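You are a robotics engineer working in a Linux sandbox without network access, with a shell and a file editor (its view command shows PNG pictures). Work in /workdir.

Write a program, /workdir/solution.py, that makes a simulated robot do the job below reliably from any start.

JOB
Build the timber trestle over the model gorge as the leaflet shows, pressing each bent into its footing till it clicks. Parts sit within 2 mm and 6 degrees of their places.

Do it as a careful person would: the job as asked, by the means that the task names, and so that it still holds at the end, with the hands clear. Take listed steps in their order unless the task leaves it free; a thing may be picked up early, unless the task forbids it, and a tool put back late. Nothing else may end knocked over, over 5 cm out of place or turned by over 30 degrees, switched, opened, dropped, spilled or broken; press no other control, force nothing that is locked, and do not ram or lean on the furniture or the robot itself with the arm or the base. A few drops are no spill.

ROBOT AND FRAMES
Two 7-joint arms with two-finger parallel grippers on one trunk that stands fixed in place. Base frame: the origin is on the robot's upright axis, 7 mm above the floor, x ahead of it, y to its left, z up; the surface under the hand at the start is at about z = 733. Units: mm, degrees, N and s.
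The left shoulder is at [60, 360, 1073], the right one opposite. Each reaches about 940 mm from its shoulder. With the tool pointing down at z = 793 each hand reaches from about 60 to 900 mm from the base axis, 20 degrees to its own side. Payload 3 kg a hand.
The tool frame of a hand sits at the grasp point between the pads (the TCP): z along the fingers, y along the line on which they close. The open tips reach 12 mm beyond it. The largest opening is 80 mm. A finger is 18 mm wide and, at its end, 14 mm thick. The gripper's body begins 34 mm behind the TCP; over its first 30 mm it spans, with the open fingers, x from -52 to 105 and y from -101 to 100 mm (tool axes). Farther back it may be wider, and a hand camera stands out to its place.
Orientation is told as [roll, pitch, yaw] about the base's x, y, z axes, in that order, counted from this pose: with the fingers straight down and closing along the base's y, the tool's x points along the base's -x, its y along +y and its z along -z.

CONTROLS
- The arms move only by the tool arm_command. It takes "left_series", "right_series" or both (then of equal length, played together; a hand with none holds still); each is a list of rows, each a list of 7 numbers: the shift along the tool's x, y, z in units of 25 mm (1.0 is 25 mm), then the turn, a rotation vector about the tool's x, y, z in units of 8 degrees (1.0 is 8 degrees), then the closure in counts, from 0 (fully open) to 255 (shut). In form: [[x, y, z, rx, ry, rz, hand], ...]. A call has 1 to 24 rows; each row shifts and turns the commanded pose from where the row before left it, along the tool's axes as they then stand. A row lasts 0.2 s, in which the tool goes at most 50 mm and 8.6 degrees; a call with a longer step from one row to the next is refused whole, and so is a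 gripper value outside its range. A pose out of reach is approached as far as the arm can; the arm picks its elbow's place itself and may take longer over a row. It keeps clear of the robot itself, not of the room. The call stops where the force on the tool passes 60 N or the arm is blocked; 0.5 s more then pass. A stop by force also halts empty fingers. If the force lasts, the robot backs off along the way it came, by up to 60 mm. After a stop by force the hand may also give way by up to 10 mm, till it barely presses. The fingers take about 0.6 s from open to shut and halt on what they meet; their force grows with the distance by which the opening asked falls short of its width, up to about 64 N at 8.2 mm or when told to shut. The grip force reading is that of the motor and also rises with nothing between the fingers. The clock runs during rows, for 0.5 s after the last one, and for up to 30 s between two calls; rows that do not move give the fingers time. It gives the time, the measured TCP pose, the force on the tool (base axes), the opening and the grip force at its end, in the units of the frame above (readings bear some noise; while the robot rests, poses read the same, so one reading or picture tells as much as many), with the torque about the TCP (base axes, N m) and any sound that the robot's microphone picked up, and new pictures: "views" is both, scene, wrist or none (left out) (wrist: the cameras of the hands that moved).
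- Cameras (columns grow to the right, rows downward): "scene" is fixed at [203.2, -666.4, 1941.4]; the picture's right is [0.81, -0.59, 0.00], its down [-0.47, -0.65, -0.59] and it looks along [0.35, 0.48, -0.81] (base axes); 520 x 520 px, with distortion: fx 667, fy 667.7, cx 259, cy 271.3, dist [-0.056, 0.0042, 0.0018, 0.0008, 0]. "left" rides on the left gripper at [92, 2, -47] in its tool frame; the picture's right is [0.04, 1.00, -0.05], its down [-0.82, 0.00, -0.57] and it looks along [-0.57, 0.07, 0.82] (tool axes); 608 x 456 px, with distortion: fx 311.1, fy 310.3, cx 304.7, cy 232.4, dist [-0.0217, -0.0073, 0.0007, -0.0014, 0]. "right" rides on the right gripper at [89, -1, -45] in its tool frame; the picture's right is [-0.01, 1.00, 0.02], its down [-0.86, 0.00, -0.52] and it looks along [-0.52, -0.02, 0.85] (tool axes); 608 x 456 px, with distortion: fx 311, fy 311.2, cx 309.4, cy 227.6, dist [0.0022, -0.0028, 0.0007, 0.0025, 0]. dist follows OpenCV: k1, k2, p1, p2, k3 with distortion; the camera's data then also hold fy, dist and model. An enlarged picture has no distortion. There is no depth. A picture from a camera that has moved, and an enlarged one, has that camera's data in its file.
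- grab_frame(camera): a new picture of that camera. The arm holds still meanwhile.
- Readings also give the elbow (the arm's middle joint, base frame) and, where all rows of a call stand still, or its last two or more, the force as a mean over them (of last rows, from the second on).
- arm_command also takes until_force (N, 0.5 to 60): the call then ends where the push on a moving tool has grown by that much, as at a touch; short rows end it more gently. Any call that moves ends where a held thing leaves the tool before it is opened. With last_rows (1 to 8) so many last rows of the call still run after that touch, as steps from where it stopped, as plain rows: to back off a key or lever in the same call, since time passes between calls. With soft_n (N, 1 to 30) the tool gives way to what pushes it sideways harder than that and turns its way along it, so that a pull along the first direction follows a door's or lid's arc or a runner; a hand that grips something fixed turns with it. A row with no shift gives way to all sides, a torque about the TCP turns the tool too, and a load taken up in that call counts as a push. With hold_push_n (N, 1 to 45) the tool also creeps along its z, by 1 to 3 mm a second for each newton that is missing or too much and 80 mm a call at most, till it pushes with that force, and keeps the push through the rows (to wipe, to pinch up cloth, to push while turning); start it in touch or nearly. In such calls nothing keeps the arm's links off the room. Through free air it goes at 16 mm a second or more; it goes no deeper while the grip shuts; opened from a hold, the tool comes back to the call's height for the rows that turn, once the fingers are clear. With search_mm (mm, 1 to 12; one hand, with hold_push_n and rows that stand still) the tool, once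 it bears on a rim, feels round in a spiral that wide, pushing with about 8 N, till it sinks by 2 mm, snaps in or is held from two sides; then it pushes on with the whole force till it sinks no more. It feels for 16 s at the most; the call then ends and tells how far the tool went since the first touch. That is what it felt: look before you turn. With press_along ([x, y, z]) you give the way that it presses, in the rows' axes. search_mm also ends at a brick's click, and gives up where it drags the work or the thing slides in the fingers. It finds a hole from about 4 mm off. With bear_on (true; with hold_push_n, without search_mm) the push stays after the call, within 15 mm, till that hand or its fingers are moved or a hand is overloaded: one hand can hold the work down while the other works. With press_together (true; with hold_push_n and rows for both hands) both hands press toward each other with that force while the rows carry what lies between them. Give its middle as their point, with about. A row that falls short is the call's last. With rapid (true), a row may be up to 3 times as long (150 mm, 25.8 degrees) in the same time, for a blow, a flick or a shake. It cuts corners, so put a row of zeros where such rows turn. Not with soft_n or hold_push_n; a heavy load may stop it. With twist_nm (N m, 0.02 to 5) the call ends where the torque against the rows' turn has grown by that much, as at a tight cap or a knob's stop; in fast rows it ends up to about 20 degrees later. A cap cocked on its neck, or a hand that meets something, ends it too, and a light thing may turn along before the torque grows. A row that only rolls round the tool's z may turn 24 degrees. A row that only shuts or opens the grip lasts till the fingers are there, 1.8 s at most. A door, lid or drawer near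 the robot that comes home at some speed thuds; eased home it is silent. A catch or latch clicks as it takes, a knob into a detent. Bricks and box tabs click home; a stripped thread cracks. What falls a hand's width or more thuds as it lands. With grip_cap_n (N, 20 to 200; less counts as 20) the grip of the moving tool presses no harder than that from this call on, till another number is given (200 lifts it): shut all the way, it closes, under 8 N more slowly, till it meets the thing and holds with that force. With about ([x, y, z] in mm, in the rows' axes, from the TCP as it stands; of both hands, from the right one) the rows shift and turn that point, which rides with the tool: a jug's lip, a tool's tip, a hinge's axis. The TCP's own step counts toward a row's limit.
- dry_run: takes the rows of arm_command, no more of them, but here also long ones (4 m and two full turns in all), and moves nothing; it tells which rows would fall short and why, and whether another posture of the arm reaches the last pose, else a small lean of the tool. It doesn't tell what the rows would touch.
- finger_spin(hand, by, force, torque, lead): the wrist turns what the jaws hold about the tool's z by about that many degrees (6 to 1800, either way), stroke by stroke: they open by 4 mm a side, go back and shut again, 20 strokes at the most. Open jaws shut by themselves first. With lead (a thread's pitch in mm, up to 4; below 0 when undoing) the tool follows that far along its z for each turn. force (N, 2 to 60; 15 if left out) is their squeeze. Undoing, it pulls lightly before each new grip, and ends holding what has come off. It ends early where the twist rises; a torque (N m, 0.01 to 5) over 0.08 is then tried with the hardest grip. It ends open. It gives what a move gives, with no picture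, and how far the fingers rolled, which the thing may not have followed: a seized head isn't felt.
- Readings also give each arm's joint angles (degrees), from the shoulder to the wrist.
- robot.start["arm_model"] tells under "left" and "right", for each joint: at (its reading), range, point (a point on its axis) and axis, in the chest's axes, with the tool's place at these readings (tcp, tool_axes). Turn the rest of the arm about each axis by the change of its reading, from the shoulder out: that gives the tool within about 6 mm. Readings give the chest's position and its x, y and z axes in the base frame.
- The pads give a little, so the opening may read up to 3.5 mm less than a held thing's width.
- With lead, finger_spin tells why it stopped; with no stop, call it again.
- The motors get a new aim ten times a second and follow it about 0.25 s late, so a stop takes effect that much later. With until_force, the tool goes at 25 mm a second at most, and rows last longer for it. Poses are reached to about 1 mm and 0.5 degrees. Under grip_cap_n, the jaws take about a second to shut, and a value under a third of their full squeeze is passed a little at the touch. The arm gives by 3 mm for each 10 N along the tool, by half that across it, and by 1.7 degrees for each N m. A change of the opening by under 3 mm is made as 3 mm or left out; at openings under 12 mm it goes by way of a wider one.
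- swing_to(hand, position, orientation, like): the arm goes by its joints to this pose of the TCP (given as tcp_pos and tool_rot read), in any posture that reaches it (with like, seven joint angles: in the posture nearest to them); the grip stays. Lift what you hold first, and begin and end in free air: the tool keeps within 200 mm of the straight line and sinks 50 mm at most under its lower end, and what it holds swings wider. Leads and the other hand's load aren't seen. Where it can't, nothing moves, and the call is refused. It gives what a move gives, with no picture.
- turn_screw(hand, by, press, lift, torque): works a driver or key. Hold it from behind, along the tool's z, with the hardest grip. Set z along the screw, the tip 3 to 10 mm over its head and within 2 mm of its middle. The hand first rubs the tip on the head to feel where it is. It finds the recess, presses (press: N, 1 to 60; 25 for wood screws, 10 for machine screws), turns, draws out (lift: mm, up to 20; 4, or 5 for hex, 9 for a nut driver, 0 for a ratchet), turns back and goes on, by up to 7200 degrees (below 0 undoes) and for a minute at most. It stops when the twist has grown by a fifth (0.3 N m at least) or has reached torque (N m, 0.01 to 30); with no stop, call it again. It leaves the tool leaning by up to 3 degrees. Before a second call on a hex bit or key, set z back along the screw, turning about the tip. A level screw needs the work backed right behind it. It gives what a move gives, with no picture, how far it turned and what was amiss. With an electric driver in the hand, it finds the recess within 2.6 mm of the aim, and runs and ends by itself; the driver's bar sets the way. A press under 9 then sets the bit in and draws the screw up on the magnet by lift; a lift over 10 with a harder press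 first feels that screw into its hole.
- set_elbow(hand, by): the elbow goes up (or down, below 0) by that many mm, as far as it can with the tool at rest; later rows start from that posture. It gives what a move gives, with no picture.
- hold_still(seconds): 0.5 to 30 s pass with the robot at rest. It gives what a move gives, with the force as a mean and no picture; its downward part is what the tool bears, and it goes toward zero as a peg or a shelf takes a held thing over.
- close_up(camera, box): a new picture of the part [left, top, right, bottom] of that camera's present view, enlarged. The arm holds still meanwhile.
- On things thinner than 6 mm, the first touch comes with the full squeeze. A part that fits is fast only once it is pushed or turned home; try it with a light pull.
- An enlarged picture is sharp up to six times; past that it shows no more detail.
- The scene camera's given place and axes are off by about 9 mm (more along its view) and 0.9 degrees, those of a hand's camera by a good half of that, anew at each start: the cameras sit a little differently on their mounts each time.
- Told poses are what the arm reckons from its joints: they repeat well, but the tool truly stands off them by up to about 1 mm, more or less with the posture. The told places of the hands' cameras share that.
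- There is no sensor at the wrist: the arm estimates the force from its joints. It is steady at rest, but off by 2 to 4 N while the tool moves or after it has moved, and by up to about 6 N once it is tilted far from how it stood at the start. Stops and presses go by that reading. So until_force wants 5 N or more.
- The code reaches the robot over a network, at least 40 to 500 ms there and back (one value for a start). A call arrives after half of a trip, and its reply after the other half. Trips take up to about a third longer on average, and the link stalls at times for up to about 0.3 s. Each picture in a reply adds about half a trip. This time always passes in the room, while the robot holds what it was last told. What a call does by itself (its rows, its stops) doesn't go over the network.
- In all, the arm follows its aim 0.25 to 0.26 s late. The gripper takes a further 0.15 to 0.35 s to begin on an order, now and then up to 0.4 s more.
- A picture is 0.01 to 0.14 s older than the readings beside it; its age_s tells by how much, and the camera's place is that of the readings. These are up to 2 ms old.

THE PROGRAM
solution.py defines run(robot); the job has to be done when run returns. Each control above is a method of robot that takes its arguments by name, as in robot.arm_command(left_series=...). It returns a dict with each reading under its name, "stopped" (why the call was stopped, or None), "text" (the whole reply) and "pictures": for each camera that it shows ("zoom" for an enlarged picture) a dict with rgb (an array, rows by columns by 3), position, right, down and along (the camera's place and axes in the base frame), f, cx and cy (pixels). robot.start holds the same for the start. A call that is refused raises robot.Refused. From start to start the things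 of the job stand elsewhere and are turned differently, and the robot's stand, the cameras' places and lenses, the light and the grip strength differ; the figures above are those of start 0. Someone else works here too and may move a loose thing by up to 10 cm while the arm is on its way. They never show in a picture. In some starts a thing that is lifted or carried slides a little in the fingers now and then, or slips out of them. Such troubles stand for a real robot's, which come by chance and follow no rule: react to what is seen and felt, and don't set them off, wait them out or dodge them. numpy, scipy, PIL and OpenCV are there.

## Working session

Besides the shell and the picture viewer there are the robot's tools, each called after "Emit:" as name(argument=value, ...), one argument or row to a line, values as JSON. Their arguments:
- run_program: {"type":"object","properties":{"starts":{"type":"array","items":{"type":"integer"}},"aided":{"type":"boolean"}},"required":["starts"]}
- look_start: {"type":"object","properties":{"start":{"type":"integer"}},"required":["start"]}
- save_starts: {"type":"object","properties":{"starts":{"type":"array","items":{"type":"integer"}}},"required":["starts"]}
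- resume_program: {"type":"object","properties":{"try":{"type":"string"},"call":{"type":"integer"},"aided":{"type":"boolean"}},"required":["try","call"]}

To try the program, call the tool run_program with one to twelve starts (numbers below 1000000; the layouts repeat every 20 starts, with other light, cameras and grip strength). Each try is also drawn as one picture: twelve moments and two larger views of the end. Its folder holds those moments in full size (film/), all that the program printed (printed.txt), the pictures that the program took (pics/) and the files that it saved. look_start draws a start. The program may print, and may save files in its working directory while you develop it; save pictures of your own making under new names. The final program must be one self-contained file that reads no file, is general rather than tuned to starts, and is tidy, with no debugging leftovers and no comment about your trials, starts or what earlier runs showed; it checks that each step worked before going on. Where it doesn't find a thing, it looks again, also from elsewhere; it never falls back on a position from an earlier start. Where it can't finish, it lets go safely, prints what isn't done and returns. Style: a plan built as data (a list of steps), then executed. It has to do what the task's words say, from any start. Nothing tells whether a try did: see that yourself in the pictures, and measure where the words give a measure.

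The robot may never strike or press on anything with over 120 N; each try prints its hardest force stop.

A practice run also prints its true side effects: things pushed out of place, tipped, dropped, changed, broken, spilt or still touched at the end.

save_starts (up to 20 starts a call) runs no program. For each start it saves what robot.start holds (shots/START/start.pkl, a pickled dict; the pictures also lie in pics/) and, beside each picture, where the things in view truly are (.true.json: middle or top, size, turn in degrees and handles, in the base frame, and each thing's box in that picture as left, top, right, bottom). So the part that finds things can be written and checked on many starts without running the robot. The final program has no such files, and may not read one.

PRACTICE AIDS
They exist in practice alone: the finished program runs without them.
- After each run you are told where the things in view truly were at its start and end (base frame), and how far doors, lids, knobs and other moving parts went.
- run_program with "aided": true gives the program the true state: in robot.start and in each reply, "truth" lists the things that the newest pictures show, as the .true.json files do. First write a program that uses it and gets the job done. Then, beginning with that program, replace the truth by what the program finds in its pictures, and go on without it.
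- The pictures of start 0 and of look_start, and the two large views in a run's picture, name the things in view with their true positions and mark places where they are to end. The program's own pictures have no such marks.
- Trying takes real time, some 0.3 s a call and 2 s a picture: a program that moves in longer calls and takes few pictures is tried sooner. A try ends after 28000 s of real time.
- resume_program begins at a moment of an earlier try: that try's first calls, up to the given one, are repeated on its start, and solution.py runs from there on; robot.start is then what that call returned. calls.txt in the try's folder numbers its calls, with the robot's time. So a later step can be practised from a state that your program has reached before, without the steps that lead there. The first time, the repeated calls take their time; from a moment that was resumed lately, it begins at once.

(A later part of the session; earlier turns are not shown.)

Emit:
run_program(
  starts=[1,3,4,7,9,10,12,13,14,16,18,15],
  aided=true,
)

```text
start 1: the program ran to its end; ended at 1274 s after 662 calls; force stops 0; side effects: none; picture: runs/020_start1/film.png
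truly, at the start (base frame, mm): stone abutment middle [809.0, -165.0, 758.0], turned -51.0 degrees; fire barrel platform middle [543.0, -233.0, 745.0], turned 103.0 degrees; stone abutment middle [773.0, -325.0, 758.0], turned -164.0 degrees; fire barrel platform middle [566.0, 64.0, 759.0], turned 85.0 degrees; stringer span middle [601.0, -282.0, 755.0], turned -90.0 degrees; stringer span middle [658.0, -282.0, 755.0], turned -90.0 degrees; stringer span middle [716.0, -281.0, 755.0], turned -90.0 degrees; bridge track middle [627.0, -39.0, 762.0], turned -90.0 degrees; short trestle bent middle [608.0, 225.0, 770.0], turned 87.0 degrees; medium trestle bent middle [761.0, 179.0, 780.0], turned 93.0 degrees; tall trestle bent middle [612.0, 176.0, 787.0], turned 85.0 degrees; medium trestle bent middle [742.0, 232.0, 780.0], turned 90.0 degrees; short trestle bent middle [628.0, 199.0, 770.0], turned -90.0 degrees; model gorge middle [711.0, -38.0, 784.0], turned -90.0 degrees; trestle board middle [689.0, -38.0, 747.0], turned -90.0 degrees; rail cleaner bottle middle [927.0, 252.0, 811.0], turned -93.0 degrees
truly, at the end (base frame, mm): stone abutment middle [710.0, 100.0, 824.0], turned -90.0 degrees; fire barrel platform middle [682.0, 11.0, 842.0], turned 91.0 degrees; stone abutment middle [711.0, -176.0, 824.0], turned -90.0 degrees; fire barrel platform middle [740.0, -88.0, 842.0], turned 91.0 degrees; stringer span middle [711.0, -39.0, 839.0], turned -90.0 degrees; stringer span middle [710.0, 61.0, 839.0], turned -90.0 degrees; stringer span middle [712.0, -138.0, 839.0], turned -89.0 degrees; bridge track middle [711.0, -39.0, 846.0], turned -89.0 degrees; short trestle bent middle [711.0, -138.0, 816.0], turned 91.0 degrees; medium trestle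 bent middle [710.0, 11.0, 806.0], turned 91.0 degrees; tall trestle bent middle [711.0, -38.0, 799.0], turned 90.0 degrees; medium trestle bent middle [711.0, -88.0, 806.0], turned 91.0 degrees; short trestle bent middle [710.0, 61.0, 816.0], turned -90.0 degrees
The trestle is built.

start 3: the program ran to its end; ended at 1382 s after 698 calls; force stops 0; side effects: none; picture: runs/020_start3/film.png
truly, at the start (base frame, mm): stone abutment middle [735.0, -157.0, 762.0], turned 177.0 degrees; fire barrel platform middle [559.0, 205.0, 762.0], turned 55.0 degrees; stone abutment middle [786.0, -229.0, 749.0], turned -68.0 degrees; fire barrel platform middle [482.0, -263.0, 749.0], turned -34.0 degrees; stringer span middle [545.0, -289.0, 759.0], turned -93.0 degrees; stringer span middle [601.0, -293.0, 759.0], turned -93.0 degrees; stringer span middle [657.0, -296.0, 759.0], turned -93.0 degrees; bridge track middle [586.0, -55.0, 765.0], turned -93.0 degrees; short trestle bent middle [619.0, 206.0, 773.0], turned 82.0 degrees; medium trestle bent middle [715.0, 187.0, 782.0], turned 99.0 degrees; tall trestle bent middle [593.0, 153.0, 789.0], turned 95.0 degrees; medium trestle bent middle [698.0, 232.0, 782.0], turned 74.0 degrees; short trestle bent middle [602.0, 176.0, 773.0], turned 87.0 degrees; model gorge middle [667.0, -60.0, 787.0], turned -93.0 degrees; trestle board middle [646.0, -59.0, 750.0], turned -93.0 degrees; trestle leaflet middle [899.0, -86.0, 865.0], turned -91.0 degrees
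truly, at the end (base frame, mm): stone abutment middle [676.0, 73.0, 825.0], turned -93.0 degrees; fire barrel platform middle [692.0, -110.0, 843.0], turned -3.0 degrees; stone abutment middle [659.0, -194.0, 825.0], turned -94.0 degrees; fire barrel platform middle [643.0, -10.0, 843.0], turned -4.0 degrees; stringer span middle [674.0, 36.0, 840.0], turned -93.0 degrees; stringer span middle [668.0, -60.0, 840.0], turned -94.0 degrees; stringer span middle [662.0, -156.0, 840.0], turned -93.0 degrees; bridge track middle [668.0, -60.0, 847.0], turned -94.0 degrees; short trestle bent middle [674.0, 36.0, 817.0], turned 87.0 degrees; medium trestle bent middle [671.0, -12.0, 808.0], turned 87.0 degrees; tall trestle bent middle [668.0, -60.0, 801.0], turned 86.0 degrees; medium trestle bent middle [665.0, -108.0, 808.0], turned 86.0 degrees; short trestle bent middle [662.0, -157.0, 817.0], turned 87.0 degrees
The trestle is built.

start 4: the program did not end by itself; ended at 114 s after 65 calls; force stops 0; side effects: none; picture: runs/020_start4/film.png
truly, at the start (base frame, mm): stone abutment middle [734.0, -268.0, 763.0], turned 28.0 degrees; fire barrel platform middle [578.0, 265.0, 748.0], turned 173.0 degrees; stone abutment middle [771.0, -242.0, 750.0], turned -8.0 degrees; fire barrel platform middle [527.0, 14.0, 763.0], turned 137.0 degrees; stringer span middle [537.0, -303.0, 760.0], turned -94.0 degrees; stringer span middle [593.0, -307.0, 760.0], turned -94.0 degrees; stringer span middle [648.0, -311.0, 760.0], turned -94.0 degrees; bridge track middle [581.0, -69.0, 766.0], turned -94.0 degrees; short trestle bent middle [604.0, 219.0, 774.0], turned 90.0 degrees; medium trestle bent middle [710.0, 148.0, 783.0], turned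 86.0 degrees; tall trestle bent middle [585.0, 97.0, 790.0], turned 94.0 degrees; medium trestle bent middle [709.0, 182.0, 783.0], turned 90.0 degrees; short trestle bent middle [600.0, 161.0, 774.0], turned 86.0 degrees; contact cleaner can middle [711.0, 387.0, 806.0], turned -139.0 degrees; rail cleaner bottle middle [867.0, 365.0, 816.0], turned -38.0 degrees; model gorge middle [662.0, -75.0, 788.0], turned -94.0 degrees
truly, at the end (base frame, mm): stone abutment middle [734.0, -268.0, 763.0], turned 28.0 degrees; fire barrel platform middle [578.0, 265.0, 748.0], turned 173.0 degrees; stone abutment middle [771.0, -242.0, 750.0], turned -8.0 degrees; fire barrel platform middle [527.0, 14.0, 763.0], turned 137.0 degrees; stringer span middle [537.0, -303.0, 760.0], turned -94.0 degrees; stringer span middle [593.0, -307.0, 760.0], turned -94.0 degrees; stringer span middle [648.0, -311.0, 760.0], turned -94.0 degrees; bridge track middle [581.0, -69.0, 766.0], turned -94.0 degrees; short trestle bent middle [604.0, 219.0, 774.0], turned 90.0 degrees; medium trestle bent middle [710.0, 148.0, 783.0], turned 86.0 degrees; tall trestle bent middle [585.0, 97.0, 790.0], turned 94.0 degrees; medium trestle bent middle [709.0, 182.0, 783.0], turned 90.0 degrees; short trestle bent middle [600.0, 161.0, 774.0], turned 86.0 degrees; model gorge middle [662.0, -75.0, 788.0], turned -94.0 degrees; trestle board middle [641.0, -74.0, 751.0], turned -94.0 degrees; trestle leaflet middle [922.0, -97.0, 869.0], turned -93.0 degrees

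start 7: the program ran to its end; ended at 1703 s after 776 calls; force stops 0; side effects: none; picture: runs/020_start7/film.png
truly, at the start (base frame, mm): stone abutment middle [845.0, -279.0, 750.0], turned 130.0 degrees; fire barrel platform middle [650.0, 370.0, 751.0], turned -27.0 degrees; stone abutment middle [822.0, -73.0, 763.0], turned 123.0 degrees; fire barrel platform middle [567.0, 151.0, 751.0], turned 152.0 degrees; stringer span middle [657.0, -203.0, 761.0], turned -84.0 degrees; stringer span middle [711.0, -197.0, 761.0], turned -84.0 degrees; stringer span middle [765.0, -191.0, 761.0], turned -84.0 degrees; bridge track middle [658.0, 27.0, 766.0], turned -84.0 degrees; short trestle bent middle [613.0, 268.0, 774.0], turned 111.0 degrees; medium trestle bent middle [721.0, 267.0, 783.0], turned 104.0 degrees; tall trestle bent middle [637.0, 187.0, 790.0], turned 91.0 degrees; medium trestle bent middle [737.0, 302.0, 783.0], turned 96.0 degrees; short trestle bent middle [613.0, 233.0, 774.0], turned 93.0 degrees; rail cleaner bottle middle [732.0, 452.0, 818.0], turned -83.0 degrees; model gorge middle [736.0, 35.0, 788.0], turned -84.0 degrees
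truly, at the end (base frame, mm): stone abutment middle [722.0, 164.0, 825.0], turned 96.0 degrees; fire barrel platform middle [768.0, -9.0, 842.0], turned -83.0 degrees; stone abutment middle [750.0, -94.0, 825.0], turned 96.0 degrees; fire barrel platform middle [705.0, 78.0, 842.0], turned 97.0 degrees; stringer span middle [726.0, 127.0, 839.0], turned -84.0 degrees; stringer span middle [737.0, 35.0, 839.0], turned -84.0 degrees; stringer span middle [747.0, -58.0, 839.0], turned -83.0 degrees; bridge track middle [737.0, 34.0, 846.0], turned -84.0 degrees; short trestle bent middle [726.0, 127.0, 817.0], turned 96.0 degrees; medium trestle bent middle [741.0, -12.0, 808.0], turned 96.0 degrees; tall trestle bent middle [736.0, 35.0, 801.0], turned 96.0 degrees; medium trestle bent middle [731.0, 81.0, 808.0], turned 96.0 degrees; short trestle bent middle [746.0, -58.0, 817.0], turned 96.0 degrees
Setback (fit the abutment on the left): it is no longer where it was.
The trestle is built.

start 9: the program did not end by itself; ended at 89 s after 62 calls; force stops 0; side effects: none; picture: runs/020_start9/film.png
truly, at the start (base frame, mm): stone abutment middle [781.0, -195.0, 759.0], turned 23.0 degrees; fire barrel platform middle [520.0, 227.0, 746.0], turned -108.0 degrees; stone abutment middle [822.0, -353.0, 746.0], turned 134.0 degrees; fire barrel platform middle [523.0, -87.0, 746.0], turned -103.0 degrees; stringer span middle [579.0, -299.0, 756.0], turned -91.0 degrees; stringer span middle [635.0, -300.0, 756.0], turned -91.0 degrees; stringer span middle [691.0, -301.0, 756.0], turned -91.0 degrees; bridge track middle [609.0, -63.0, 763.0], turned -91.0 degrees; short trestle bent middle [614.0, 212.0, 770.0], turned 89.0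 degrees; medium trestle bent middle [724.0, 162.0, 780.0], turned 89.0 degrees; tall trestle bent middle [626.0, 106.0, 787.0], turned 94.0 degrees; medium trestle bent middle [731.0, 234.0, 780.0], turned 105.0 degrees; short trestle bent middle [613.0, 168.0, 770.0], turned 89.0 degrees; model gorge middle [690.0, -64.0, 784.0], turned -91.0 degrees; trestle board middle [669.0, -64.0, 748.0], turned -91.0 degrees; contact cleaner can middle [870.0, 351.0, 802.0], turned 52.0 degrees
truly, at the end (base frame, mm): stone abutment middle [781.0, -195.0, 759.0], turned 23.0 degrees; fire barrel platform middle [520.0, 227.0, 746.0], turned -108.0 degrees; stone abutment middle [822.0, -353.0, 746.0], turned 134.0 degrees; fire barrel platform middle [523.0, -87.0, 746.0], turned -103.0 degrees; stringer span middle [579.0, -299.0, 756.0], turned -91.0 degrees; stringer span middle [635.0, -300.0, 756.0], turned -91.0 degrees; stringer span middle [691.0, -301.0, 756.0], turned -91.0 degrees; bridge track middle [609.0, -63.0, 763.0], turned -91.0 degrees; short trestle bent middle [614.0, 212.0, 770.0], turned 89.0 degrees; medium trestle bent middle [724.0, 162.0, 780.0], turned 89.0 degrees; tall trestle bent middle [626.0, 106.0, 787.0], turned 94.0 degrees; medium trestle bent middle [731.0, 234.0, 780.0], turned 105.0 degrees; short trestle bent middle [613.0, 168.0, 770.0], turned 89.0 degrees; model gorge middle [690.0, -64.0, 784.0], turned -91.0 degrees; trestle board middle [669.0, -64.0, 748.0], turned -91.0 degrees; trestle leaflet middle [939.0, -76.0, 865.0], turned -87.0 degrees

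start 10: the program ran to its end; ended at 1801 s after 916 calls; force stops 0; side effects: none; picture: runs/020_start10/film.png
truly, at the start (base frame, mm): stone abutment middle [867.0, -448.0, 745.0], turned -61.0 degrees; fire barrel platform middle [552.0, -285.0, 745.0], turned -160.0 degrees; stone abutment middle [808.0, -292.0, 758.0], turned 74.0 degrees; fire barrel platform middle [581.0, -225.0, 745.0], turned -37.0 degrees; stringer span middle [634.0, -344.0, 755.0], turned -92.0 degrees; stringer span middle [691.0, -346.0, 755.0], turned -92.0 degrees; stringer span middle [748.0, -348.0, 755.0], turned -92.0 degrees; bridge track middle [668.0, -103.0, 762.0], turned -92.0 degrees; short trestle bent middle [670.0, 198.0, 770.0], turned 86.0 degrees; medium trestle bent middle [790.0, 108.0, 780.0], turned 91.0 degrees; tall trestle bent middle [676.0, 89.0, 787.0], turned 88.0 degrees; medium trestle bent middle [792.0, 174.0, 780.0], turned 88.0 degrees; short trestle bent middle [673.0, 120.0, 770.0], turned 87.0 degrees; rail cleaner bottle middle [959.0, 306.0, 812.0], turned 154.0 degrees; model gorge middle [751.0, -106.0, 784.0], turned -92.0 degrees; trestle board middle [729.0, -105.0, 747.0], turned -92.0 degrees
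truly, at the end (base frame, mm): stone abutment middle [751.0, 28.0, 824.0], turned -91.0 degrees; fire barrel platform middle [719.0, -59.0, 842.0], turned 178.0 degrees; stone abutment middle [741.0, -246.0, 824.0], turned 87.0 degrees; fire barrel platform middle [773.0, -159.0, 842.0], turned -93.0 degrees; stringer span middle [749.0, -11.0, 838.0], turned -92.0 degrees; stringer span middle [746.0, -109.0, 838.0], turned -92.0 degrees; bridge track middle [746.0, -109.0, 846.0], turned -92.0 degrees; short trestle bent middle [749.0, -10.0, 815.0], turned 88.0 degrees; medium trestle bent middle [744.0, -158.0, 805.0], turned 88.0 degrees; tall trestle bent middle [746.0, -109.0, 799.0], turned 88.0 degrees; medium trestle bent middle [748.0, -60.0, 805.0], turned -92.0 degrees; short trestle bent middle [742.0, -208.0, 815.0], turned 88.0 degrees
Setback (fit the medium bent on the right): stopped in row 8 (left hand): the held thing left the tool; the commanded pose is now the measured one.
Setback (fit the short bent on the left): it cannot be made out in the fingers.
Setback (fit the stringer on the right): it is no longer where it was.
Setback (fit the platform on the left): it has slid too far in the fingers.
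The trestle is built.

start 12: the program ran to its end; ended at 753 s after 878 calls; force stops 0; side effects: tr bent0 is still touched; picture: runs/020_start12/film.png
truly, at the start (base frame, mm): stone abutment middle [809.0, 71.0, 756.0], turned -105.0 degrees; fire barrel platform middle [687.0, 297.0, 756.0], turned -56.0 degrees; stone abutment middle [806.0, -124.0, 756.0], turned 73.0 degrees; fire barrel platform middle [566.0, -73.0, 743.0], turned -81.0 degrees; stringer span middle [636.0, -126.0, 753.0], turned -87.0 degrees; stringer span middle [690.0, -123.0, 753.0], turned -87.0 degrees; stringer span middle [743.0, -120.0, 753.0], turned -87.0 degrees; bridge track middle [649.0, 103.0, 759.0], turned -87.0 degrees; short trestle bent middle [616.0, 355.0, 766.0], turned 85.0 degrees; medium trestle bent middle [749.0, 345.0, 776.0], turned 87.0 degrees; tall trestle bent middle [640.0, 285.0, 782.0], turned 93.0 degrees; medium trestle bent middle [720.0, 387.0, 776.0], turned 112.0 degrees; short trestle bent middle [638.0, 327.0, 766.0], turned 93.0 degrees
truly, at the end (base frame, mm): stone abutment middle [549.0, -210.0, 743.0], turned -87.0 degrees; fire barrel platform middle [685.0, 297.0, 756.0], turned -56.0 degrees; stone abutment middle [805.0, -123.0, 756.0], turned 73.0 degrees; fire barrel platform middle [566.0, -73.0, 743.0], turned -81.0 degrees; stringer span middle [634.0, -125.0, 753.0], turned -87.0 degrees; stringer span middle [688.0, -122.0, 753.0], turned -87.0 degrees; stringer span middle [742.0, -119.0, 753.0], turned -87.0 degrees; bridge track middle [500.0, -21.0, 738.0], turned -87.0 degrees; short trestle bent middle [329.0, 500.0, 1054.0], turned 90.0 degrees; medium trestle bent middle [727.0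, 62.0, 800.0], turned 93.0 degrees; tall trestle bent middle [725.0, 108.0, 794.0], turned 93.0 degrees; medium trestle bent middle [722.0, 155.0, 800.0], turned 94.0 degrees; short trestle bent middle [636.0, 327.0, 766.0], turned 93.0 degrees
Setback (fit the short bent on the right): it does not go in.
Setback (fit the short bent on the right): the left arm has no way there.
Setback (fit the short bent on the right): the left arm has no way there.
Setback (fit the short bent on the right): the left arm has no way there.
Setback (fit the short bent on the right): the left arm has no way there.
Setback (fit the short bent on the right): the left arm has no way there.
Setback (fit the short bent on the right): the left arm has no way there.
Setback (fit the short bent on the right): the left arm has no way there.
Setback (fit the short bent on the right): the left arm has no way there.
Setback (fit the short bent on the right): the left arm has no way there.
Setback (fit the short bent on the right): the left arm has no way there.
Setback (fit the short bent on the right): the left arm has no way there.
Setback (fit the short bent on the right): the left arm has no way there.
Setback (fit the short bent on the right): the left arm has no way there.
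Stopped: it was not possible to fit the short bent on the right. Not done: fit the short bent on the right; press the short bent on the right; fit the short bent on the left; press the short bent on the left; fit the abutment on the left; check the abutment on the left; fit the abutment on the right; check the abutment on the right; fit the stringer on the left; check the stringer on the left; fit the stringer in the middle; check the stringer in the middle; fit the stringer on the right; check the stringer on the right; fit the track in the middle; check the track in the middle; fit the platform on the left; check the platform on the left; fit the platform on the right; check the platform on the right; check the track in the middle; check the platform on the left.

start 13: the program did not end by itself; ended at 92 s after 64 calls; force stops 0; side effects: none; picture: runs/020_start13/film.png
truly, at the start (base frame, mm): stone abutment middle [817.0, -231.0, 764.0], turned 122.0 degrees; fire barrel platform middle [671.0, 214.0, 765.0], turned -175.0 degrees; stone abutment middle [767.0, -426.0, 751.0], turned -107.0 degrees; fire barrel platform middle [535.0, 179.0, 751.0], turned -68.0 degrees; stringer span middle [614.0, -323.0, 761.0], turned -88.0 degrees; stringer span middle [670.0, -320.0, 761.0], turned -88.0 degrees; stringer span middle [726.0, -318.0, 761.0], turned -88.0 degrees; bridge track middle [632.0, -86.0, 767.0], turned -88.0 degrees; short trestle bent middle [598.0, 200.0, 775.0], turned 107.0 degrees; medium trestle bent middle [735.0, 144.0, 785.0], turned 92.0 degrees; tall trestle bent middle [626.0, 102.0, 792.0], turned 92.0 degrees; medium trestle bent middle [740.0, 215.0, 785.0], turned 92.0 degrees; short trestle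 bent middle [615.0, 128.0, 775.0], turned 104.0 degrees; model gorge middle [712.0, -83.0, 789.0], turned -88.0 degrees; trestle board middle [691.0, -84.0, 753.0], turned -88.0 degrees
truly, at the end (base frame, mm): stone abutment middle [817.0, -231.0, 764.0], turned 122.0 degrees; fire barrel platform middle [671.0, 214.0, 765.0], turned -175.0 degrees; stone abutment middle [767.0, -426.0, 751.0], turned -107.0 degrees; fire barrel platform middle [535.0, 179.0, 751.0], turned -68.0 degrees; stringer span middle [614.0, -323.0, 761.0], turned -88.0 degrees; stringer span middle [670.0, -320.0, 761.0], turned -88.0 degrees; stringer span middle [726.0, -318.0, 761.0], turned -88.0 degrees; bridge track middle [632.0, -86.0, 767.0], turned -88.0 degrees; short trestle bent middle [598.0, 200.0, 775.0], turned 107.0 degrees; medium trestle bent middle [735.0, 144.0, 785.0], turned 92.0 degrees; tall trestle bent middle [626.0, 102.0, 792.0], turned 92.0 degrees; medium trestle bent middle [740.0, 215.0, 785.0], turned 92.0 degrees; short trestle bent middle [615.0, 128.0, 775.0], turned 104.0 degrees; model gorge middle [712.0, -83.0, 789.0], turned -88.0 degrees; trestle leaflet middle [972.0, -28.0, 868.0], turned -89.0 degrees; trestle board middle [691.0, -84.0, 753.0], turned -88.0 degrees

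start 14: the program ran to its end; ended at 2436 s after 1327 calls; force stops 0; side effects: none; picture: runs/020_start14/film.png
truly, at the start (base frame, mm): stone abutment middle [773.0, -322.0, 747.0], turned 85.0 degrees; fire barrel platform middle [537.0, -203.0, 748.0], turned -17.0 degrees; stone abutment middle [853.0, -74.0, 756.0], turned 80.0 degrees; fire barrel platform middle [570.0, 27.0, 746.0], turned -112.0 degrees; stringer span middle [638.0, -224.0, 758.0], turned -89.0 degrees; stringer span middle [692.0, -223.0, 758.0], turned -89.0 degrees; stringer span middle [746.0, -222.0, 758.0], turned -89.0 degrees; bridge track middle [660.0, 5.0, 764.0], turned -89.0 degrees; short trestle bent middle [651.0, 284.0, 771.0], turned 97.0 degrees; medium trestle bent middle [770.0, 239.0, 781.0], turned 96.0 degrees; tall trestle bent middle [645.0, 201.0, 787.0], turned 94.0 degrees; medium trestle bent middle [764.0, 273.0, 781.0], turned 91.0 degrees; short trestle bent middle [657.0, 229.0, 771.0], turned 91.0 degrees; model gorge middle [738.0, 7.0, 785.0], turned -89.0 degrees; trestle board middle [717.0, 6.0, 749.0], turned -89.0 degrees
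truly, at the end (base frame, mm): stone abutment middle [735.0, 137.0, 822.0], turned 91.0 degrees; fire barrel platform middle [710.0, 53.0, 839.0], turned 1.0 degrees; stone abutment middle [740.0, -123.0, 822.0], turned 91.0 degrees; fire barrel platform middle [766.0, -40.0, 839.0], turned -179.0 degrees; stringer span middle [736.0, 100.0, 836.0], turned -89.0 degrees; stringer span middle [738.0, 7.0, 836.0], turned -89.0 degrees; stringer span middle [740.0, -86.0, 836.0], turned -89.0 degrees; bridge track middle [738.0, 7.0, 843.0], turned -89.0 degrees; short trestle bent middle [736.0, 100.0, 814.0], turned 91.0 degrees; medium trestle bent middle [737.0, 53.0, 805.0], turned 91.0 degrees; tall trestle bent middle [738.0, 7.0, 798.0], turned 91.0 degrees; medium trestle bent middle [739.0, -40.0, 805.0], turned 91.0 degrees; short trestle bent middle [740.0, -87.0, 814.0], turned 91.0 degrees
Setback (fit the track in the middle): it does not go in.
Setback (fit the track in the middle): it does not go in.
Setback (fit the track in the middle): it does not go in.
Setback (fit the platform on the left): it is no longer where it was.
The trestle is built.

start 16: the program ran to its end; ended at 1473 s after 756 calls; force stops 0; side effects: none; picture: runs/020_start16/film.png
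truly, at the start (base frame, mm): stone abutment middle [845.0, -53.0, 767.0], turned 28.0 degrees; fire barrel platform middle [560.0, -223.0, 754.0], turned -127.0 degrees; stone abutment middle [877.0, -423.0, 753.0], turned 174.0 degrees; fire barrel platform middle [524.0, -258.0, 754.0], turned -81.0 degrees; stringer span middle [617.0, -362.0, 764.0], turned -95.0 degrees; stringer span middle [674.0, -367.0, 764.0], turned -95.0 degrees; stringer span middle [731.0, -371.0, 764.0], turned -95.0 degrees; bridge track middle [665.0, -122.0, 771.0], turned -95.0 degrees; short trestle bent middle [695.0, 147.0, 779.0], turned 87.0 degrees; medium trestle bent middle [801.0, 83.0, 789.0], turned 85.0 degrees; tall trestle bent middle [690.0, 85.0, 796.0], turned 86.0 degrees; medium trestle bent middle [794.0, 130.0, 789.0], turned 86.0 degrees; short trestle bent middle [687.0, 115.0, 779.0], turned 85.0 degrees; rail cleaner bottle middle [481.0, -553.0, 820.0], turned -88.0 degrees; model gorge middle [748.0, -129.0, 793.0], turned -95.0 degrees; trestle board middle [726.0, -127.0, 755.0], turned -95.0 degrees
truly, at the end (base frame, mm): stone abutment middle [737.0, -266.0, 833.0], turned 84.0 degrees; fire barrel platform middle [773.0, -181.0, 851.0], turned -95.0 degrees; stone abutment middle [760.0, 9.0, 833.0], turned -95.0 degrees; fire barrel platform middle [724.0, -77.0, 851.0], turned -94.0 degrees; stringer span middle [757.0, -30.0, 848.0], turned -95.0 degrees; stringer span middle [748.0, -129.0, 848.0], turned -95.0 degrees; bridge track middle [748.0, -129.0, 855.0], turned -95.0 degrees; short trestle bent middle [756.0, -30.0, 824.0], turned 85.0 degrees; medium trestle bent middle [752.0, -79.0, 815.0], turned 85.0 degrees; tall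 trestle bent middle [748.0, -129.0, 808.0], turned 85.0 degrees; medium trestle bent middle [744.0, -178.0, 815.0], turned 85.0 degrees; short trestle bent middle [740.0, -228.0, 824.0], turned 85.0 degrees; rail cleaner bottle middle [481.0, -553.0, 820.0], turned -88.0 degrees
The trestle is built.

start 18: the program ran to its end; ended at 2475 s after 1348 calls; force stops 0; side effects: none; picture: runs/020_start18/film.png
truly, at the start (base frame, mm): stone abutment middle [815.0, -334.0, 756.0], turned -35.0 degrees; fire barrel platform middle [608.0, 284.0, 744.0], turned 94.0 degrees; stone abutment middle [908.0, -326.0, 743.0], turned 152.0 degrees; fire barrel platform middle [505.0, -24.0, 744.0], turned 11.0 degrees; stringer span middle [643.0, -307.0, 753.0], turned -88.0 degrees; stringer span middle [697.0, -305.0, 753.0], turned -88.0 degrees; stringer span middle [750.0, -303.0, 753.0], turned -88.0 degrees; bridge track middle [661.0, -79.0, 759.0], turned -88.0 degrees; short trestle bent middle [629.0, 199.0, 767.0], turned 96.0 degrees; medium trestle bent middle [761.0, 142.0, 776.0], turned 92.0 degrees; tall trestle bent middle [657.0, 116.0, 782.0], turned 97.0 degrees; medium trestle bent middle [772.0, 172.0, 776.0], turned 78.0 degrees; short trestle bent middle [647.0, 165.0, 767.0], turned 109.0 degrees; rail cleaner bottle middle [766.0, -485.0, 811.0], turned -165.0 degrees; model gorge middle [738.0, -77.0, 780.0], turned -88.0 degrees; trestle board middle [718.0, -77.0, 745.0], turned -88.0 degrees
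truly, at the end (base frame, mm): stone abutment middle [744.0, -206.0, 817.0], turned -88.0 degrees; fire barrel platform middle [608.0, 284.0, 744.0], turned 94.0 degrees; stone abutment middle [734.0, 51.0, 817.0], turned 93.0 degrees; fire barrel platform middle [505.0, -24.0, 744.0], turned 11.0 degrees; stringer span middle [735.0, 15.0, 831.0], turned -87.0 degrees; stringer span middle [739.0, -77.0, 831.0], turned -88.0 degrees; stringer span middle [742.0, -170.0, 831.0], turned -87.0 degrees; bridge track middle [535.0, 161.0, 739.0], turned 92.0 degrees; short trestle bent middle [735.0, 15.0, 809.0], turned 93.0 degrees; medium trestle bent middle [740.0, -123.0, 800.0], turned 92.0 degrees; tall trestle bent middle [739.0, -77.0, 794.0], turned 92.0 degrees; medium trestle bent middle [737.0, -31.0, 800.0], turned 93.0 degrees; short trestle bent middle [742.0, -169.0, 809.0], turned 92.0 degrees
Setback (fit the track in the middle): it does not go in.
Setback (fit the track in the middle): it does not go in.
Setback (fit the track in the middle): it cannot be made out in the fingers.
Setback (fit the track in the middle): it cannot be made out in the fingers.
Stopped: DEV TIME LIMIT. Not done: fit the track in the middle; check the track in the middle; fit the platform on the left; check the platform on the left; fit the platform on the right; check the platform on the right; check the track in the middle; check the platform on the left.

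start 15: the program did not end by itself; ended at 102 s after 65 calls; force stops 0; side effects: none; picture: runs/020_start15/film.png
truly, at the start (base frame, mm): stone abutment middle [868.0, -329.0, 747.0], turned 133.0 degrees; fire barrel platform middle [553.0, 237.0, 747.0], turned 0.0 degrees; stone abutment middle [821.0, -385.0, 760.0], turned -133.0 degrees; fire barrel platform middle [530.0, 19.0, 747.0], turned 140.0 degrees; stringer span middle [611.0, -337.0, 757.0], turned -88.0 degrees; stringer span middle [667.0, -335.0, 757.0], turned -88.0 degrees; stringer span middle [723.0, -333.0, 757.0], turned -88.0 degrees; bridge track middle [629.0, -99.0, 763.0], turned -88.0 degrees; short trestle bent middle [628.0, 199.0, 771.0], turned 84.0 degrees; medium trestle bent middle [735.0, 148.0, 781.0], turned 85.0 degrees; tall trestle bent middle [624.0, 90.0, 788.0], turned 92.0 degrees; medium trestle bent middle [732.0, 181.0, 781.0], turned 93.0 degrees; short trestle bent middle [623.0, 133.0, 771.0], turned 92.0 degrees; model gorge middle [711.0, -96.0, 785.0], turned -88.0 degrees; trestle board middle [689.0, -97.0, 749.0], turned -88.0 degrees
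truly, at the end (base frame, mm): stone abutment middle [868.0, -329.0, 747.0], turned 133.0 degrees; fire barrel platform middle [553.0, 237.0, 747.0], turned 0.0 degrees; stone abutment middle [821.0, -385.0, 760.0], turned -133.0 degrees; fire barrel platform middle [530.0, 19.0, 747.0], turned 140.0 degrees; stringer span middle [611.0, -337.0, 757.0], turned -88.0 degrees; stringer span middle [667.0, -335.0, 757.0], turned -88.0 degrees; stringer span middle [723.0, -333.0, 757.0], turned -88.0 degrees; bridge track middle [629.0, -99.0, 763.0], turned -88.0 degrees; short trestle bent middle [628.0, 199.0, 771.0], turned 84.0 degrees; medium trestle bent middle [735.0, 148.0, 781.0], turned 85.0 degrees; tall trestle bent middle [624.0, 90.0, 788.0], turned 92.0 degrees; medium trestle bent middle [732.0, 181.0, 781.0], turned 93.0 degrees; short trestle bent middle [623.0, 133.0, 771.0], turned 92.0 degrees; model gorge middle [711.0, -96.0, 785.0], turned -88.0 degrees; trestle board middle [689.0, -97.0, 749.0], turned -88.0 degrees; trestle leaflet middle [967.0, -63.0, 867.0], turned -87.0 degrees
```

```bash
cd /workdir; for s in 4 9 13 15; do ls runs/020_start$s | tr '\n' ' '; echo; tail -3 runs/020_start$s/printed.txt; tail -2 runs/020_start$s/calls.txt | cut -c1-200; done; free -m; dmesg 2>/dev/null | tail -5; cat /sys/fs/cgroup/memory.events 2>/dev/null; cat /tmp/b2.txt | tail -n +4 | cut -c1-900; ps aux | grep b2 | wc -l
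```

```text
calls.txt film film.png pics printed.txt solution.py 
64 113.4 s arm_command
65 113.7 s close_up
calls.txt film film.png pics printed.txt solution.py 
61 88.9 s arm_command
62 89.0 s close_up
calls.txt film film.png pics printed.txt solution.py 
63 92.0 s arm_command
64 92.0 s close_up
calls.txt film film.png pics printed.txt solution.py 
64 101.2 s arm_command
65 101.4 s close_up
               total        used        free      shared  buff/cache   available
Mem:            3983         306        3746          13         110        3677
Swap:              0           0           0
/018_start7 21tr(8s); 25ab(4s); 28ab(18s) FALSE abutment[742.  -8. 793.]L76 e999 0.55/0.69; 34ab(11s); 40ab(20s) FALSE abutment[766.  43. 762.]L90 e999 0.62/0.80; 46ab(19s) FALSE abutment[767.  37. 762.]L90 e999 0.68/0.83; 52ab(19s) FALSE abutment[768.  40. 767.]L88 e999 0.62/0.80; 58ab(20s) FALSE abutment[768.  39. 762.]L97 e999 0.61/0.86 MISSED[('abutment', [848.0, -69.0, 763.0])]; 61ab(20s) FALSE abutment[767.  35. 764.]L91 e999 0.50/0.86; 67ab(19s) FALSE abutment[767.  38. 764.]L86 e999 0.54/0.86; 70ab(20s) FALSE abutment[769.  34. 766.]L89 e999 0.69/0.86; 76ab(20s) FALSE abutment[769.  38. 765.]L96 e999 0.52/0.87; 82ab(21s) FALSE abutment[768.  37. 762.]L97 e999 0.62/0.85 MISSED[('abutment', [848.0, -71.0, 763.0])]; 85ab(20s) FALSE abutment[768.  38. 763.]L81 e999 0.58/0.80; 91ab(20s) FALSE abutment[768.  35. 762.]L2 e133 0.57/0.80; 97ab(29s) FALSE abutment[769.  35. 764.]L84 e999 0
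/019_start1 21tr(3s); 25ab(4s); 28ab(5s); 31st(13s); 40st(15s); 49st(15s); 58st(15s); 73st(16s)
019_start10 21tr(9s) FALSE short bent[ 793. -204.  770.]L0 e346 0.44/0.41; 25ab(6s); 28ab(4s); 31st(5s); 34ta(9s); 44me(2s); 63sh(1s); 66sh(1s); 71sh(16s) MISSED[('short bent', [673.0, 120.0, 770.0])]; 74sh(16s) 0.64/0.92 MISSED[('short bent', [670.0, 198.0, 770.0])]; 79sh(2s); 89sh(14s) FALSE short bent[ 747. -154.  849.]L84 e999 0.40/0.59; 98sh(13s) FALSE short bent[797. -50. 770.]L0 e169 0.54/0.72; 103sh(12s) FALSE short bent[746. -69. 856.]L161 e999 0.41/0.73; 106sh(8s) FALSE short bent[747. -99. 793.]L15 e109 0.59/0.55; 121sh(2s); 131ab(4s); 143ab(4s); 157st(3s); 181st(4s); 184st(2s); 196tr(2s); 278pl(2s)
019_start12 
019_start13 21tr(6s); 25ab(7s); 28ab(6s); 31st(5s); 34st(12s) FALSE medium bent[ 769. -209.  785.]L0 e355 0.44/0.73 FALSE short bent[ 762. -212.  775.]L0 e370 0.56/0.82; 37ta(26s) FALSE medium bent[728. 144. 785.]L0 e7 0.52/0.87; 47me(32s)
019_start14 21tr(15s); 25ab(29s); 28ab(131s) FALSE abutment[ 955. -183.  844.]L95 e999 0.47/0.84; 31st(26s); 34pl(17s); 37pl(17s); 40ta(21s); 50me(8s); 94ab(38s) FALSE abutment[ 942. -177.  825.]L68 e999 0.42/0.79; 99ab(28s); 104ab(30s); 109ab(46s); 114ab(31s); 119ab(33s); 124ab(29s); 129ab(21s); 132ab(41s) FALSE abutment[ 955. -183.  841.]L96 e999 0.47/0.84; 137ab(45s) FALSE abutment[ 953. -180.  844.]L113 e999 0.47/0.75; 140ab(10s); 143ab(14s); 148ab(37s); 153ab(37s)
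019_start16 21tr(19s) FALSE short bent[690.  66. 778.]L0 e49 0.47/0.76; 25ab(17s); 28ab(19s); 32st(23s); 35sh(70s) 0.64/0.90 0.64/0.87; 51me(71s); 54me(26s); 63me(34s); 78me(11s)
019_start18 21tr(7s); 25st(4s); 28ta(5s); 38me(5s); 57sh(45s) 0.50/0.88 FALSE short bent[642. 122. 784.]L80 e999 0.78/0.92 MISSED[('short bent', [629.0, 199.0, 767.0])]; 62sh(55s) 0.50/0.89 0.57/0.85; 67sh(20s) 0.52/0.89 0.62/0.85; 86sh(71s) 0.51/0.90 FALSE short bent[656. 130. 769.]L61 e999 0.71/0.79; 91sh(77s) 0.51/0.87 FALSE short bent[654. 130. 769.]L59 e999 0.75/0.80; 96sh(25s) FALSE short bent[654. 130. 770.]L59 e999 0.74/0.77 FALSE short bent[652. 140. 769.]L74 e999 0.63/0.80 MISSED[('short bent', [647.0, 165.0, 767.0])]; 101sh(22s) FALSE short bent[654. 130. 770.]L59 e999 0.75/0.78 FALSE short bent[648. 141. 768.]L77 e999 0.78/0.78 MISSED[('short bent', [647.0, 165.0, 767.0])]
/019_start3 21tr(7s); 25ab(12s); 28ab(7s); 31st(3s); 34ta(6s); 44me(5s); 89ab(6s); 137ab(7s); 141pl(2s) MISSED[('platform', [560.0, 205.0, 762.0])]; 180tr(2s); 202pl(2s); 214pl(3s); 231tr(29s) 0.62/0.92; 257tr(34s) FALSE track[1025. -437.  749.]L67 e999 0.47/0.81; 262tr(22s) FALSE track[1039. -299.  750.]L77 e999 0.45/0.90; 267tr(39s) FALSE track[1018. -540.  742.]L78 e999 0.70/0.56; 272tr(28s) FALSE track[1012. -606.  761.]L72 e999 0.45/0.72; 277tr(22s) FALSE track[1018. -539.  742.]L77 e999 0.58/0.63; 282tr(20s) FALSE track[1023. -546.  747.]L77 e999 0.46/0.85; 287tr(18s) FALSE track[1019. -560.  737.]L76 e999 0.51/0.63; 292tr(23s) FALSE track[1025. -452.  746.]L71 e999 0.61/0.81; 297tr(22s) FALSE track[1017. -561.  744.]L77 e999 0.56/0.62; 302tr(15s) FALSE track[1014. -658.  754.]L78 e999 0.56/0.91
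/019_start4 21tr(5s); 27ab(10s); 30st(4s); 33st(5s); 36pl(4s); 39pl(8s); 42ta(28s) 0.61/0.92; 52me(37s) 0.64/0.89; 76sh(37s); 96ab(12s); 134ab(5s); 138ab(6s); 179tr(7s); 198pl(27s); 210pl(4s); 220pl(7s)
/019_start7 21tr(4s); 25ab(13s); 28ab(11s); 32st(11s); 35ta(8s); 45me(3s)
/019_start8 21tr(10s); 25ab(10s); 28ab(8s); 32st(2s); 35st(6s); 38pl(7s); 41pl(7s); 44ta(32s) 0.65/0.82; 54me(3s); 78sh(11s); 89ab(7s); 93ab(25s) 0.78/0.64; 127ab(9s); 139ab(7s); 178tr(6s); 203pl(6s)
/019_start9 
1
```

```bash
cd /workdir; cat dev/data.py dev/b1.py; sed -n 1,200p dev/tools.py
```

```text
"uniform access to the first survey of all recorded starts"
def survey_of(i):
    r=Run(i)
    if 'site' not in r.log[0]:
        c=cal(i);V=cviews(r,c,[7,8,9,15,16,17]);at,sc,L,k,parts,cl=pickle.load(open(f'/workdir/dev/site{i}.pkl','rb'))
        site=Site(at,sc);site.add_leaflet(L,k)
    else:
        n0=next((n for n,e in enumerate(r.log,1) if e['site'] and e['site'][2]),None)
        if n0 is None: return None
        site=rsite(r,n0);V=[rview(r,n) for n in range(n0,n0+6)]
        r.extra=[t for n in range(n0-1,n0+6) for t in r.log[n-1]['truth']]
    return r,site,V,trueparts(r)
def true_parts(r,site,TP):
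    "upright true parts as Parts"
    G,_=trueG(r);dz=site.at[2,3]-G[2,3];out=[]
    for n,T,t in TP:
        K=site.kinds[n]
        if t['tilt']<5: out.append(Part(K,pose(np.add(t['centre'],(0,0,dz))-apply(T,K.shape.middle))@T))
    return out
ALL=[0,1,2,3,4,5,7,8,10,13,14,16,18,*range(40,60)]
"offline first survey benchmark"
import os;os.environ['OMP_NUM_THREADS']=os.environ['OPENBLAS_NUM_THREADS']='1'
exec(open('/workdir/dev/tools.py').read());exec(open('/workdir/dev/data.py').read())
import time,multiprocessing;cv2.setNumThreads(1)
def job(i):
    r,site,V,TP=survey_of(i);t0=time.time()
    site.find_parts(V,site.point(-20,0),(380,580))
    d=lambda p,t:np.linalg.norm(p.middle-t['centre'])
    bad=[(n,t['centre'],t['tilt']) for n,T,t in TP if min([d(p,t) for p in site.parts if p.kind.name==n]+[999])>4.5]
    false=[(p.kind.name,p.middle.round().tolist(),round(p.fit.score,2),round(p.fit.evidence),round(float(p.tint),2)) for p in site.parts if min([d(p,t) for n,T,t in TP if p.kind.name==n and abs(lean(p.at)-t['tilt'])<20]+[999])>4.5]
    return f'{i} {time.time()-t0:.0f}s {len(site.parts)}/{len(TP)} min {min(p.fit.score for p in site.parts):.2f} t{min(p.tint for p in site.parts):.2f}'+(f' MISSED {bad}' if bad else '')+(f' FALSE {false}' if false else '')
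if __name__=='__main__':
    with multiprocessing.Pool(2) as P:
        for l in P.imap(job,list(map(int,sys.argv[1:])) or ALL): print(l,end='\n' if 'MISSED' in l or 'FALSE' in l else ' | ',flush=True)
import glob,pickle,sys,os
from PIL import Image
for _f in sorted(glob.glob('/workdir/src/*.py')): exec(compile(open(_f).read(),_f,'exec'))
np.set_printoptions(precision=2,suppress=True,linewidth=170)
def load(f,corr=np.eye(4)):
    p=pickle.load(open(f,'rb')); v=View(p,corr); v.p=p; v.name=os.path.basename(f)[:-4]; return v
def draw(v,items,up=1,gain=None,covers=()):
    im=v.rgb.astype(np.float32); im=np.clip(255*(im*(gain or 230/np.percentile(im,99.5))/255)**.7,0,255).astype(np.uint8)
    im=cv2.resize(im,None,fx=up,fy=up,interpolation=cv2.INTER_CUBIC)
    for k,(sh,T) in enumerate(items):
        i,px,n=visible_edges(v,sh,inverse(v.at)@T,covers)
        for u in np.round((px+.5)*up-.5).astype(int): im[u[1],u[0]]=[(255,0,255),(0,255,255),(255,255,0),(0,255,0)][k%4]
    return im
def mont(ims,c=3,s=1,out='/tmp/m.png'):
    ims=[cv2.resize(i,None,fx=s,fy=s,interpolation=cv2.INTER_AREA) if s!=1 else i for i in ims]
    h=max(i.shape[0] for i in ims);w=max(i.shape[1] for i in ims);c=min(c,len(ims))
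    W=np.zeros((h*((len(ims)+c-1)//c),w*c,3),np.uint8)
    for k,i in enumerate(ims): W[h*(k//c):h*(k//c)+i.shape[0],w*(k%c):w*(k%c)+i.shape[1]]=i
    Image.fromarray(W).save(out)
def shapefit(sights,makers,P,sig,poses_of,leeway,reaches):
    """sights: (view,key,covers); makers[key](P)->(solids,drawn); P dict; sig dict of free params"""
    names=list(sig); lw=np.r_[leeway,[sig[n] for n in names]]; n0=len(leeway); x=np.zeros(len(lw))
    def PP(x): return {**P,**{n:P[n]+d for n,d in zip(names,x[n0:])}}
    for reach in reaches:
        shapes={k:Shape(*m(PP(x))) for k,m in makers.items()}; F=[]
        for (v,k,cov),T in zip(sights,poses_of(x[:n0])):
            i,px,nn=visible_edges(v,shapes[k],T,cov)
            w=max(2,reach*v.f/apply(T,shapes[k].middle)[2])
            if w<7 and len(i): m=lone_edges(px,nn);i,px,nn=i[m],px[m],nn[m]
            o,s=edge_offsets(v,px,nn,w) if len(i) else np.zeros((2,0,3))
            F.append((v,k,shapes[k].samples[i],nn,(px*nn).sum(1)[:,None]+o,s**2/(s**2+.07**2)*np.sqrt(s/(s[:,:1]+1e-9)),np.full(len(i),w)))
        goal,trust,width=(np.concatenate([f[j] for f in F]) for j in (4,5,6))
        def lines(x):
            C={k:np.concatenate([s.reshape(-1,3) for s in m(PP(x))[0]]) for k,m in makers.items()};out=[]
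            for f,T in zip(F,poses_of(x[:n0])):
                S=f[2];a=C[f[1]][S[:,0].astype(int)];b=C[f[1]][S[:,1].astype(int)]
                out.append((f[0].flat(apply(T,a+S[:,2:]*(b-a)))*f[3]).sum(1))
            return np.concatenate(out)
        here=lines(x);J=np.array([(lines(x+1e-3*r)-here)*1e3 for r in np.diag(lw)]).T;ch=np.zeros(len(lw));rows=np.arange(len(here))
        for share in (.7,.5,.35,.25,.2,.2):
            e=goal-(here+J@ch)[:,None];W=trust/(1+(e/(share*width[:,None]+.2))**2)**2;pk=W.argmax(1);w=W[rows,pk]/(.25*width+.8)**2
            N=J.T@(J*w[:,None])+np.eye(len(lw));ch=np.linalg.solve(N,J.T@(w*(goal[rows,pk]-here))-x/lw)
        x=x+ch*lw
    e=e[rows,pk];sp=np.sqrt(np.diag(np.linalg.inv(N)))*lw
    print('med|e|',np.array([np.median(np.abs(q)) if len(q) else -1 for q in np.split(e,np.cumsum([len(f[2]) for f in F])[:-1])]))
    print(' '.join(f'{n}={PP(x)[n]:.2f}'+(f'(~{s:.2f})' if s>.05 else '') for n,s in zip(names,sp[n0:])))
    return x[:n0],PP(x)
class Run:
    def __init__(s,d):
        s.d=sorted(glob.glob(f'/workdir/runs/*_start{d}'))[-1] if isinstance(d,int) else d
        L=pickle.load(open(s.d+'/log.pkl','rb'));s.log=L['views'];s.truth=L['truth'];s.extra=L['extra']
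        s.files=sorted(glob.glob(s.d+'/pics/*_zoom.png'),key=lambda f:int(os.path.basename(f).split('_')[0]))
    def view(s,n,corr=None):
        "n counts from 1"
        e=s.log[n-1];T=e['told']
        v=View(dict(rgb=np.array(Image.open(s.files[n-1]).convert('RGB')),f=e['f'],cx=e['centre'][0]+.5,cy=e['centre'][1]+.5,position=T[:3,3],right=T[:3,0],down=T[:3,1],along=T[:3,2]),e['correction'] if corr is None else corr)
        v.covers.append((Shape(finger_solids(e['opening']),drawn=0),e['at'],1.0));v.e=e;v.arm=e['arm'];return v
def uniq(T):
    d={}
    for t in T: d[(t['name'],tuple(t.get('centre',t.get('top',[]))))]=t
    return [d[k] for k in sorted(d)]
def trueG(r):
    g=[t for t in r.extra if t['name']=='model gorge'][0]
    return pose((*g['centre'][:2],g['foot_top_z'][0]))@turned(z=g['yaw']+90),g['size'][0]/300
KN={'stone abutment':'abutment','fire barrel platform':'platform','stringer span':'stringer','bridge track':'track','short trestle bent':'short bent','medium trestle bent':'medium bent','tall trestle bent':'tall bent'}
def trueparts(r): return [(KN[t['name']],pose((*t['centre'][:2],t['foot_top_z'][0]))@turned(z=t['yaw']+90),t) for t in uniq(r.extra) if t['name'] in KN]
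def cal(i): return pickle.load(open(f'/workdir/dev/cal{i}.pkl','rb'))
def cviews(r,c,ns):
    V=[r.view(n,c['C'][r.log[n-1]['arm']]) for n in ns]
    for v in V: v.grey=c['grey'][v.arm]
    return V
sys.path.insert(0,'/workdir/dev');from lay import things
def trueleaf(r,i): return [t for t in r.extra+r.truth+things(i%20)+things(i%20+20) if 'leaflet' in t['name']][0]
def say(*a): print(*a)
def rview(r,n):
    v=r.view(n);v.grey=v.e['grey'];return v
def rsite(r,n):
    at,s,leaf,parts=r.log[n-1]['site'];S=Site(at,s)
    if leaf: S.leaflet=Shape(leaf,drawn=0);S.ground.add([S.leaflet],np.eye(4))
    S.parts=[Part(S.kinds[k],T,built=b) for k,T,b in parts];return S
```

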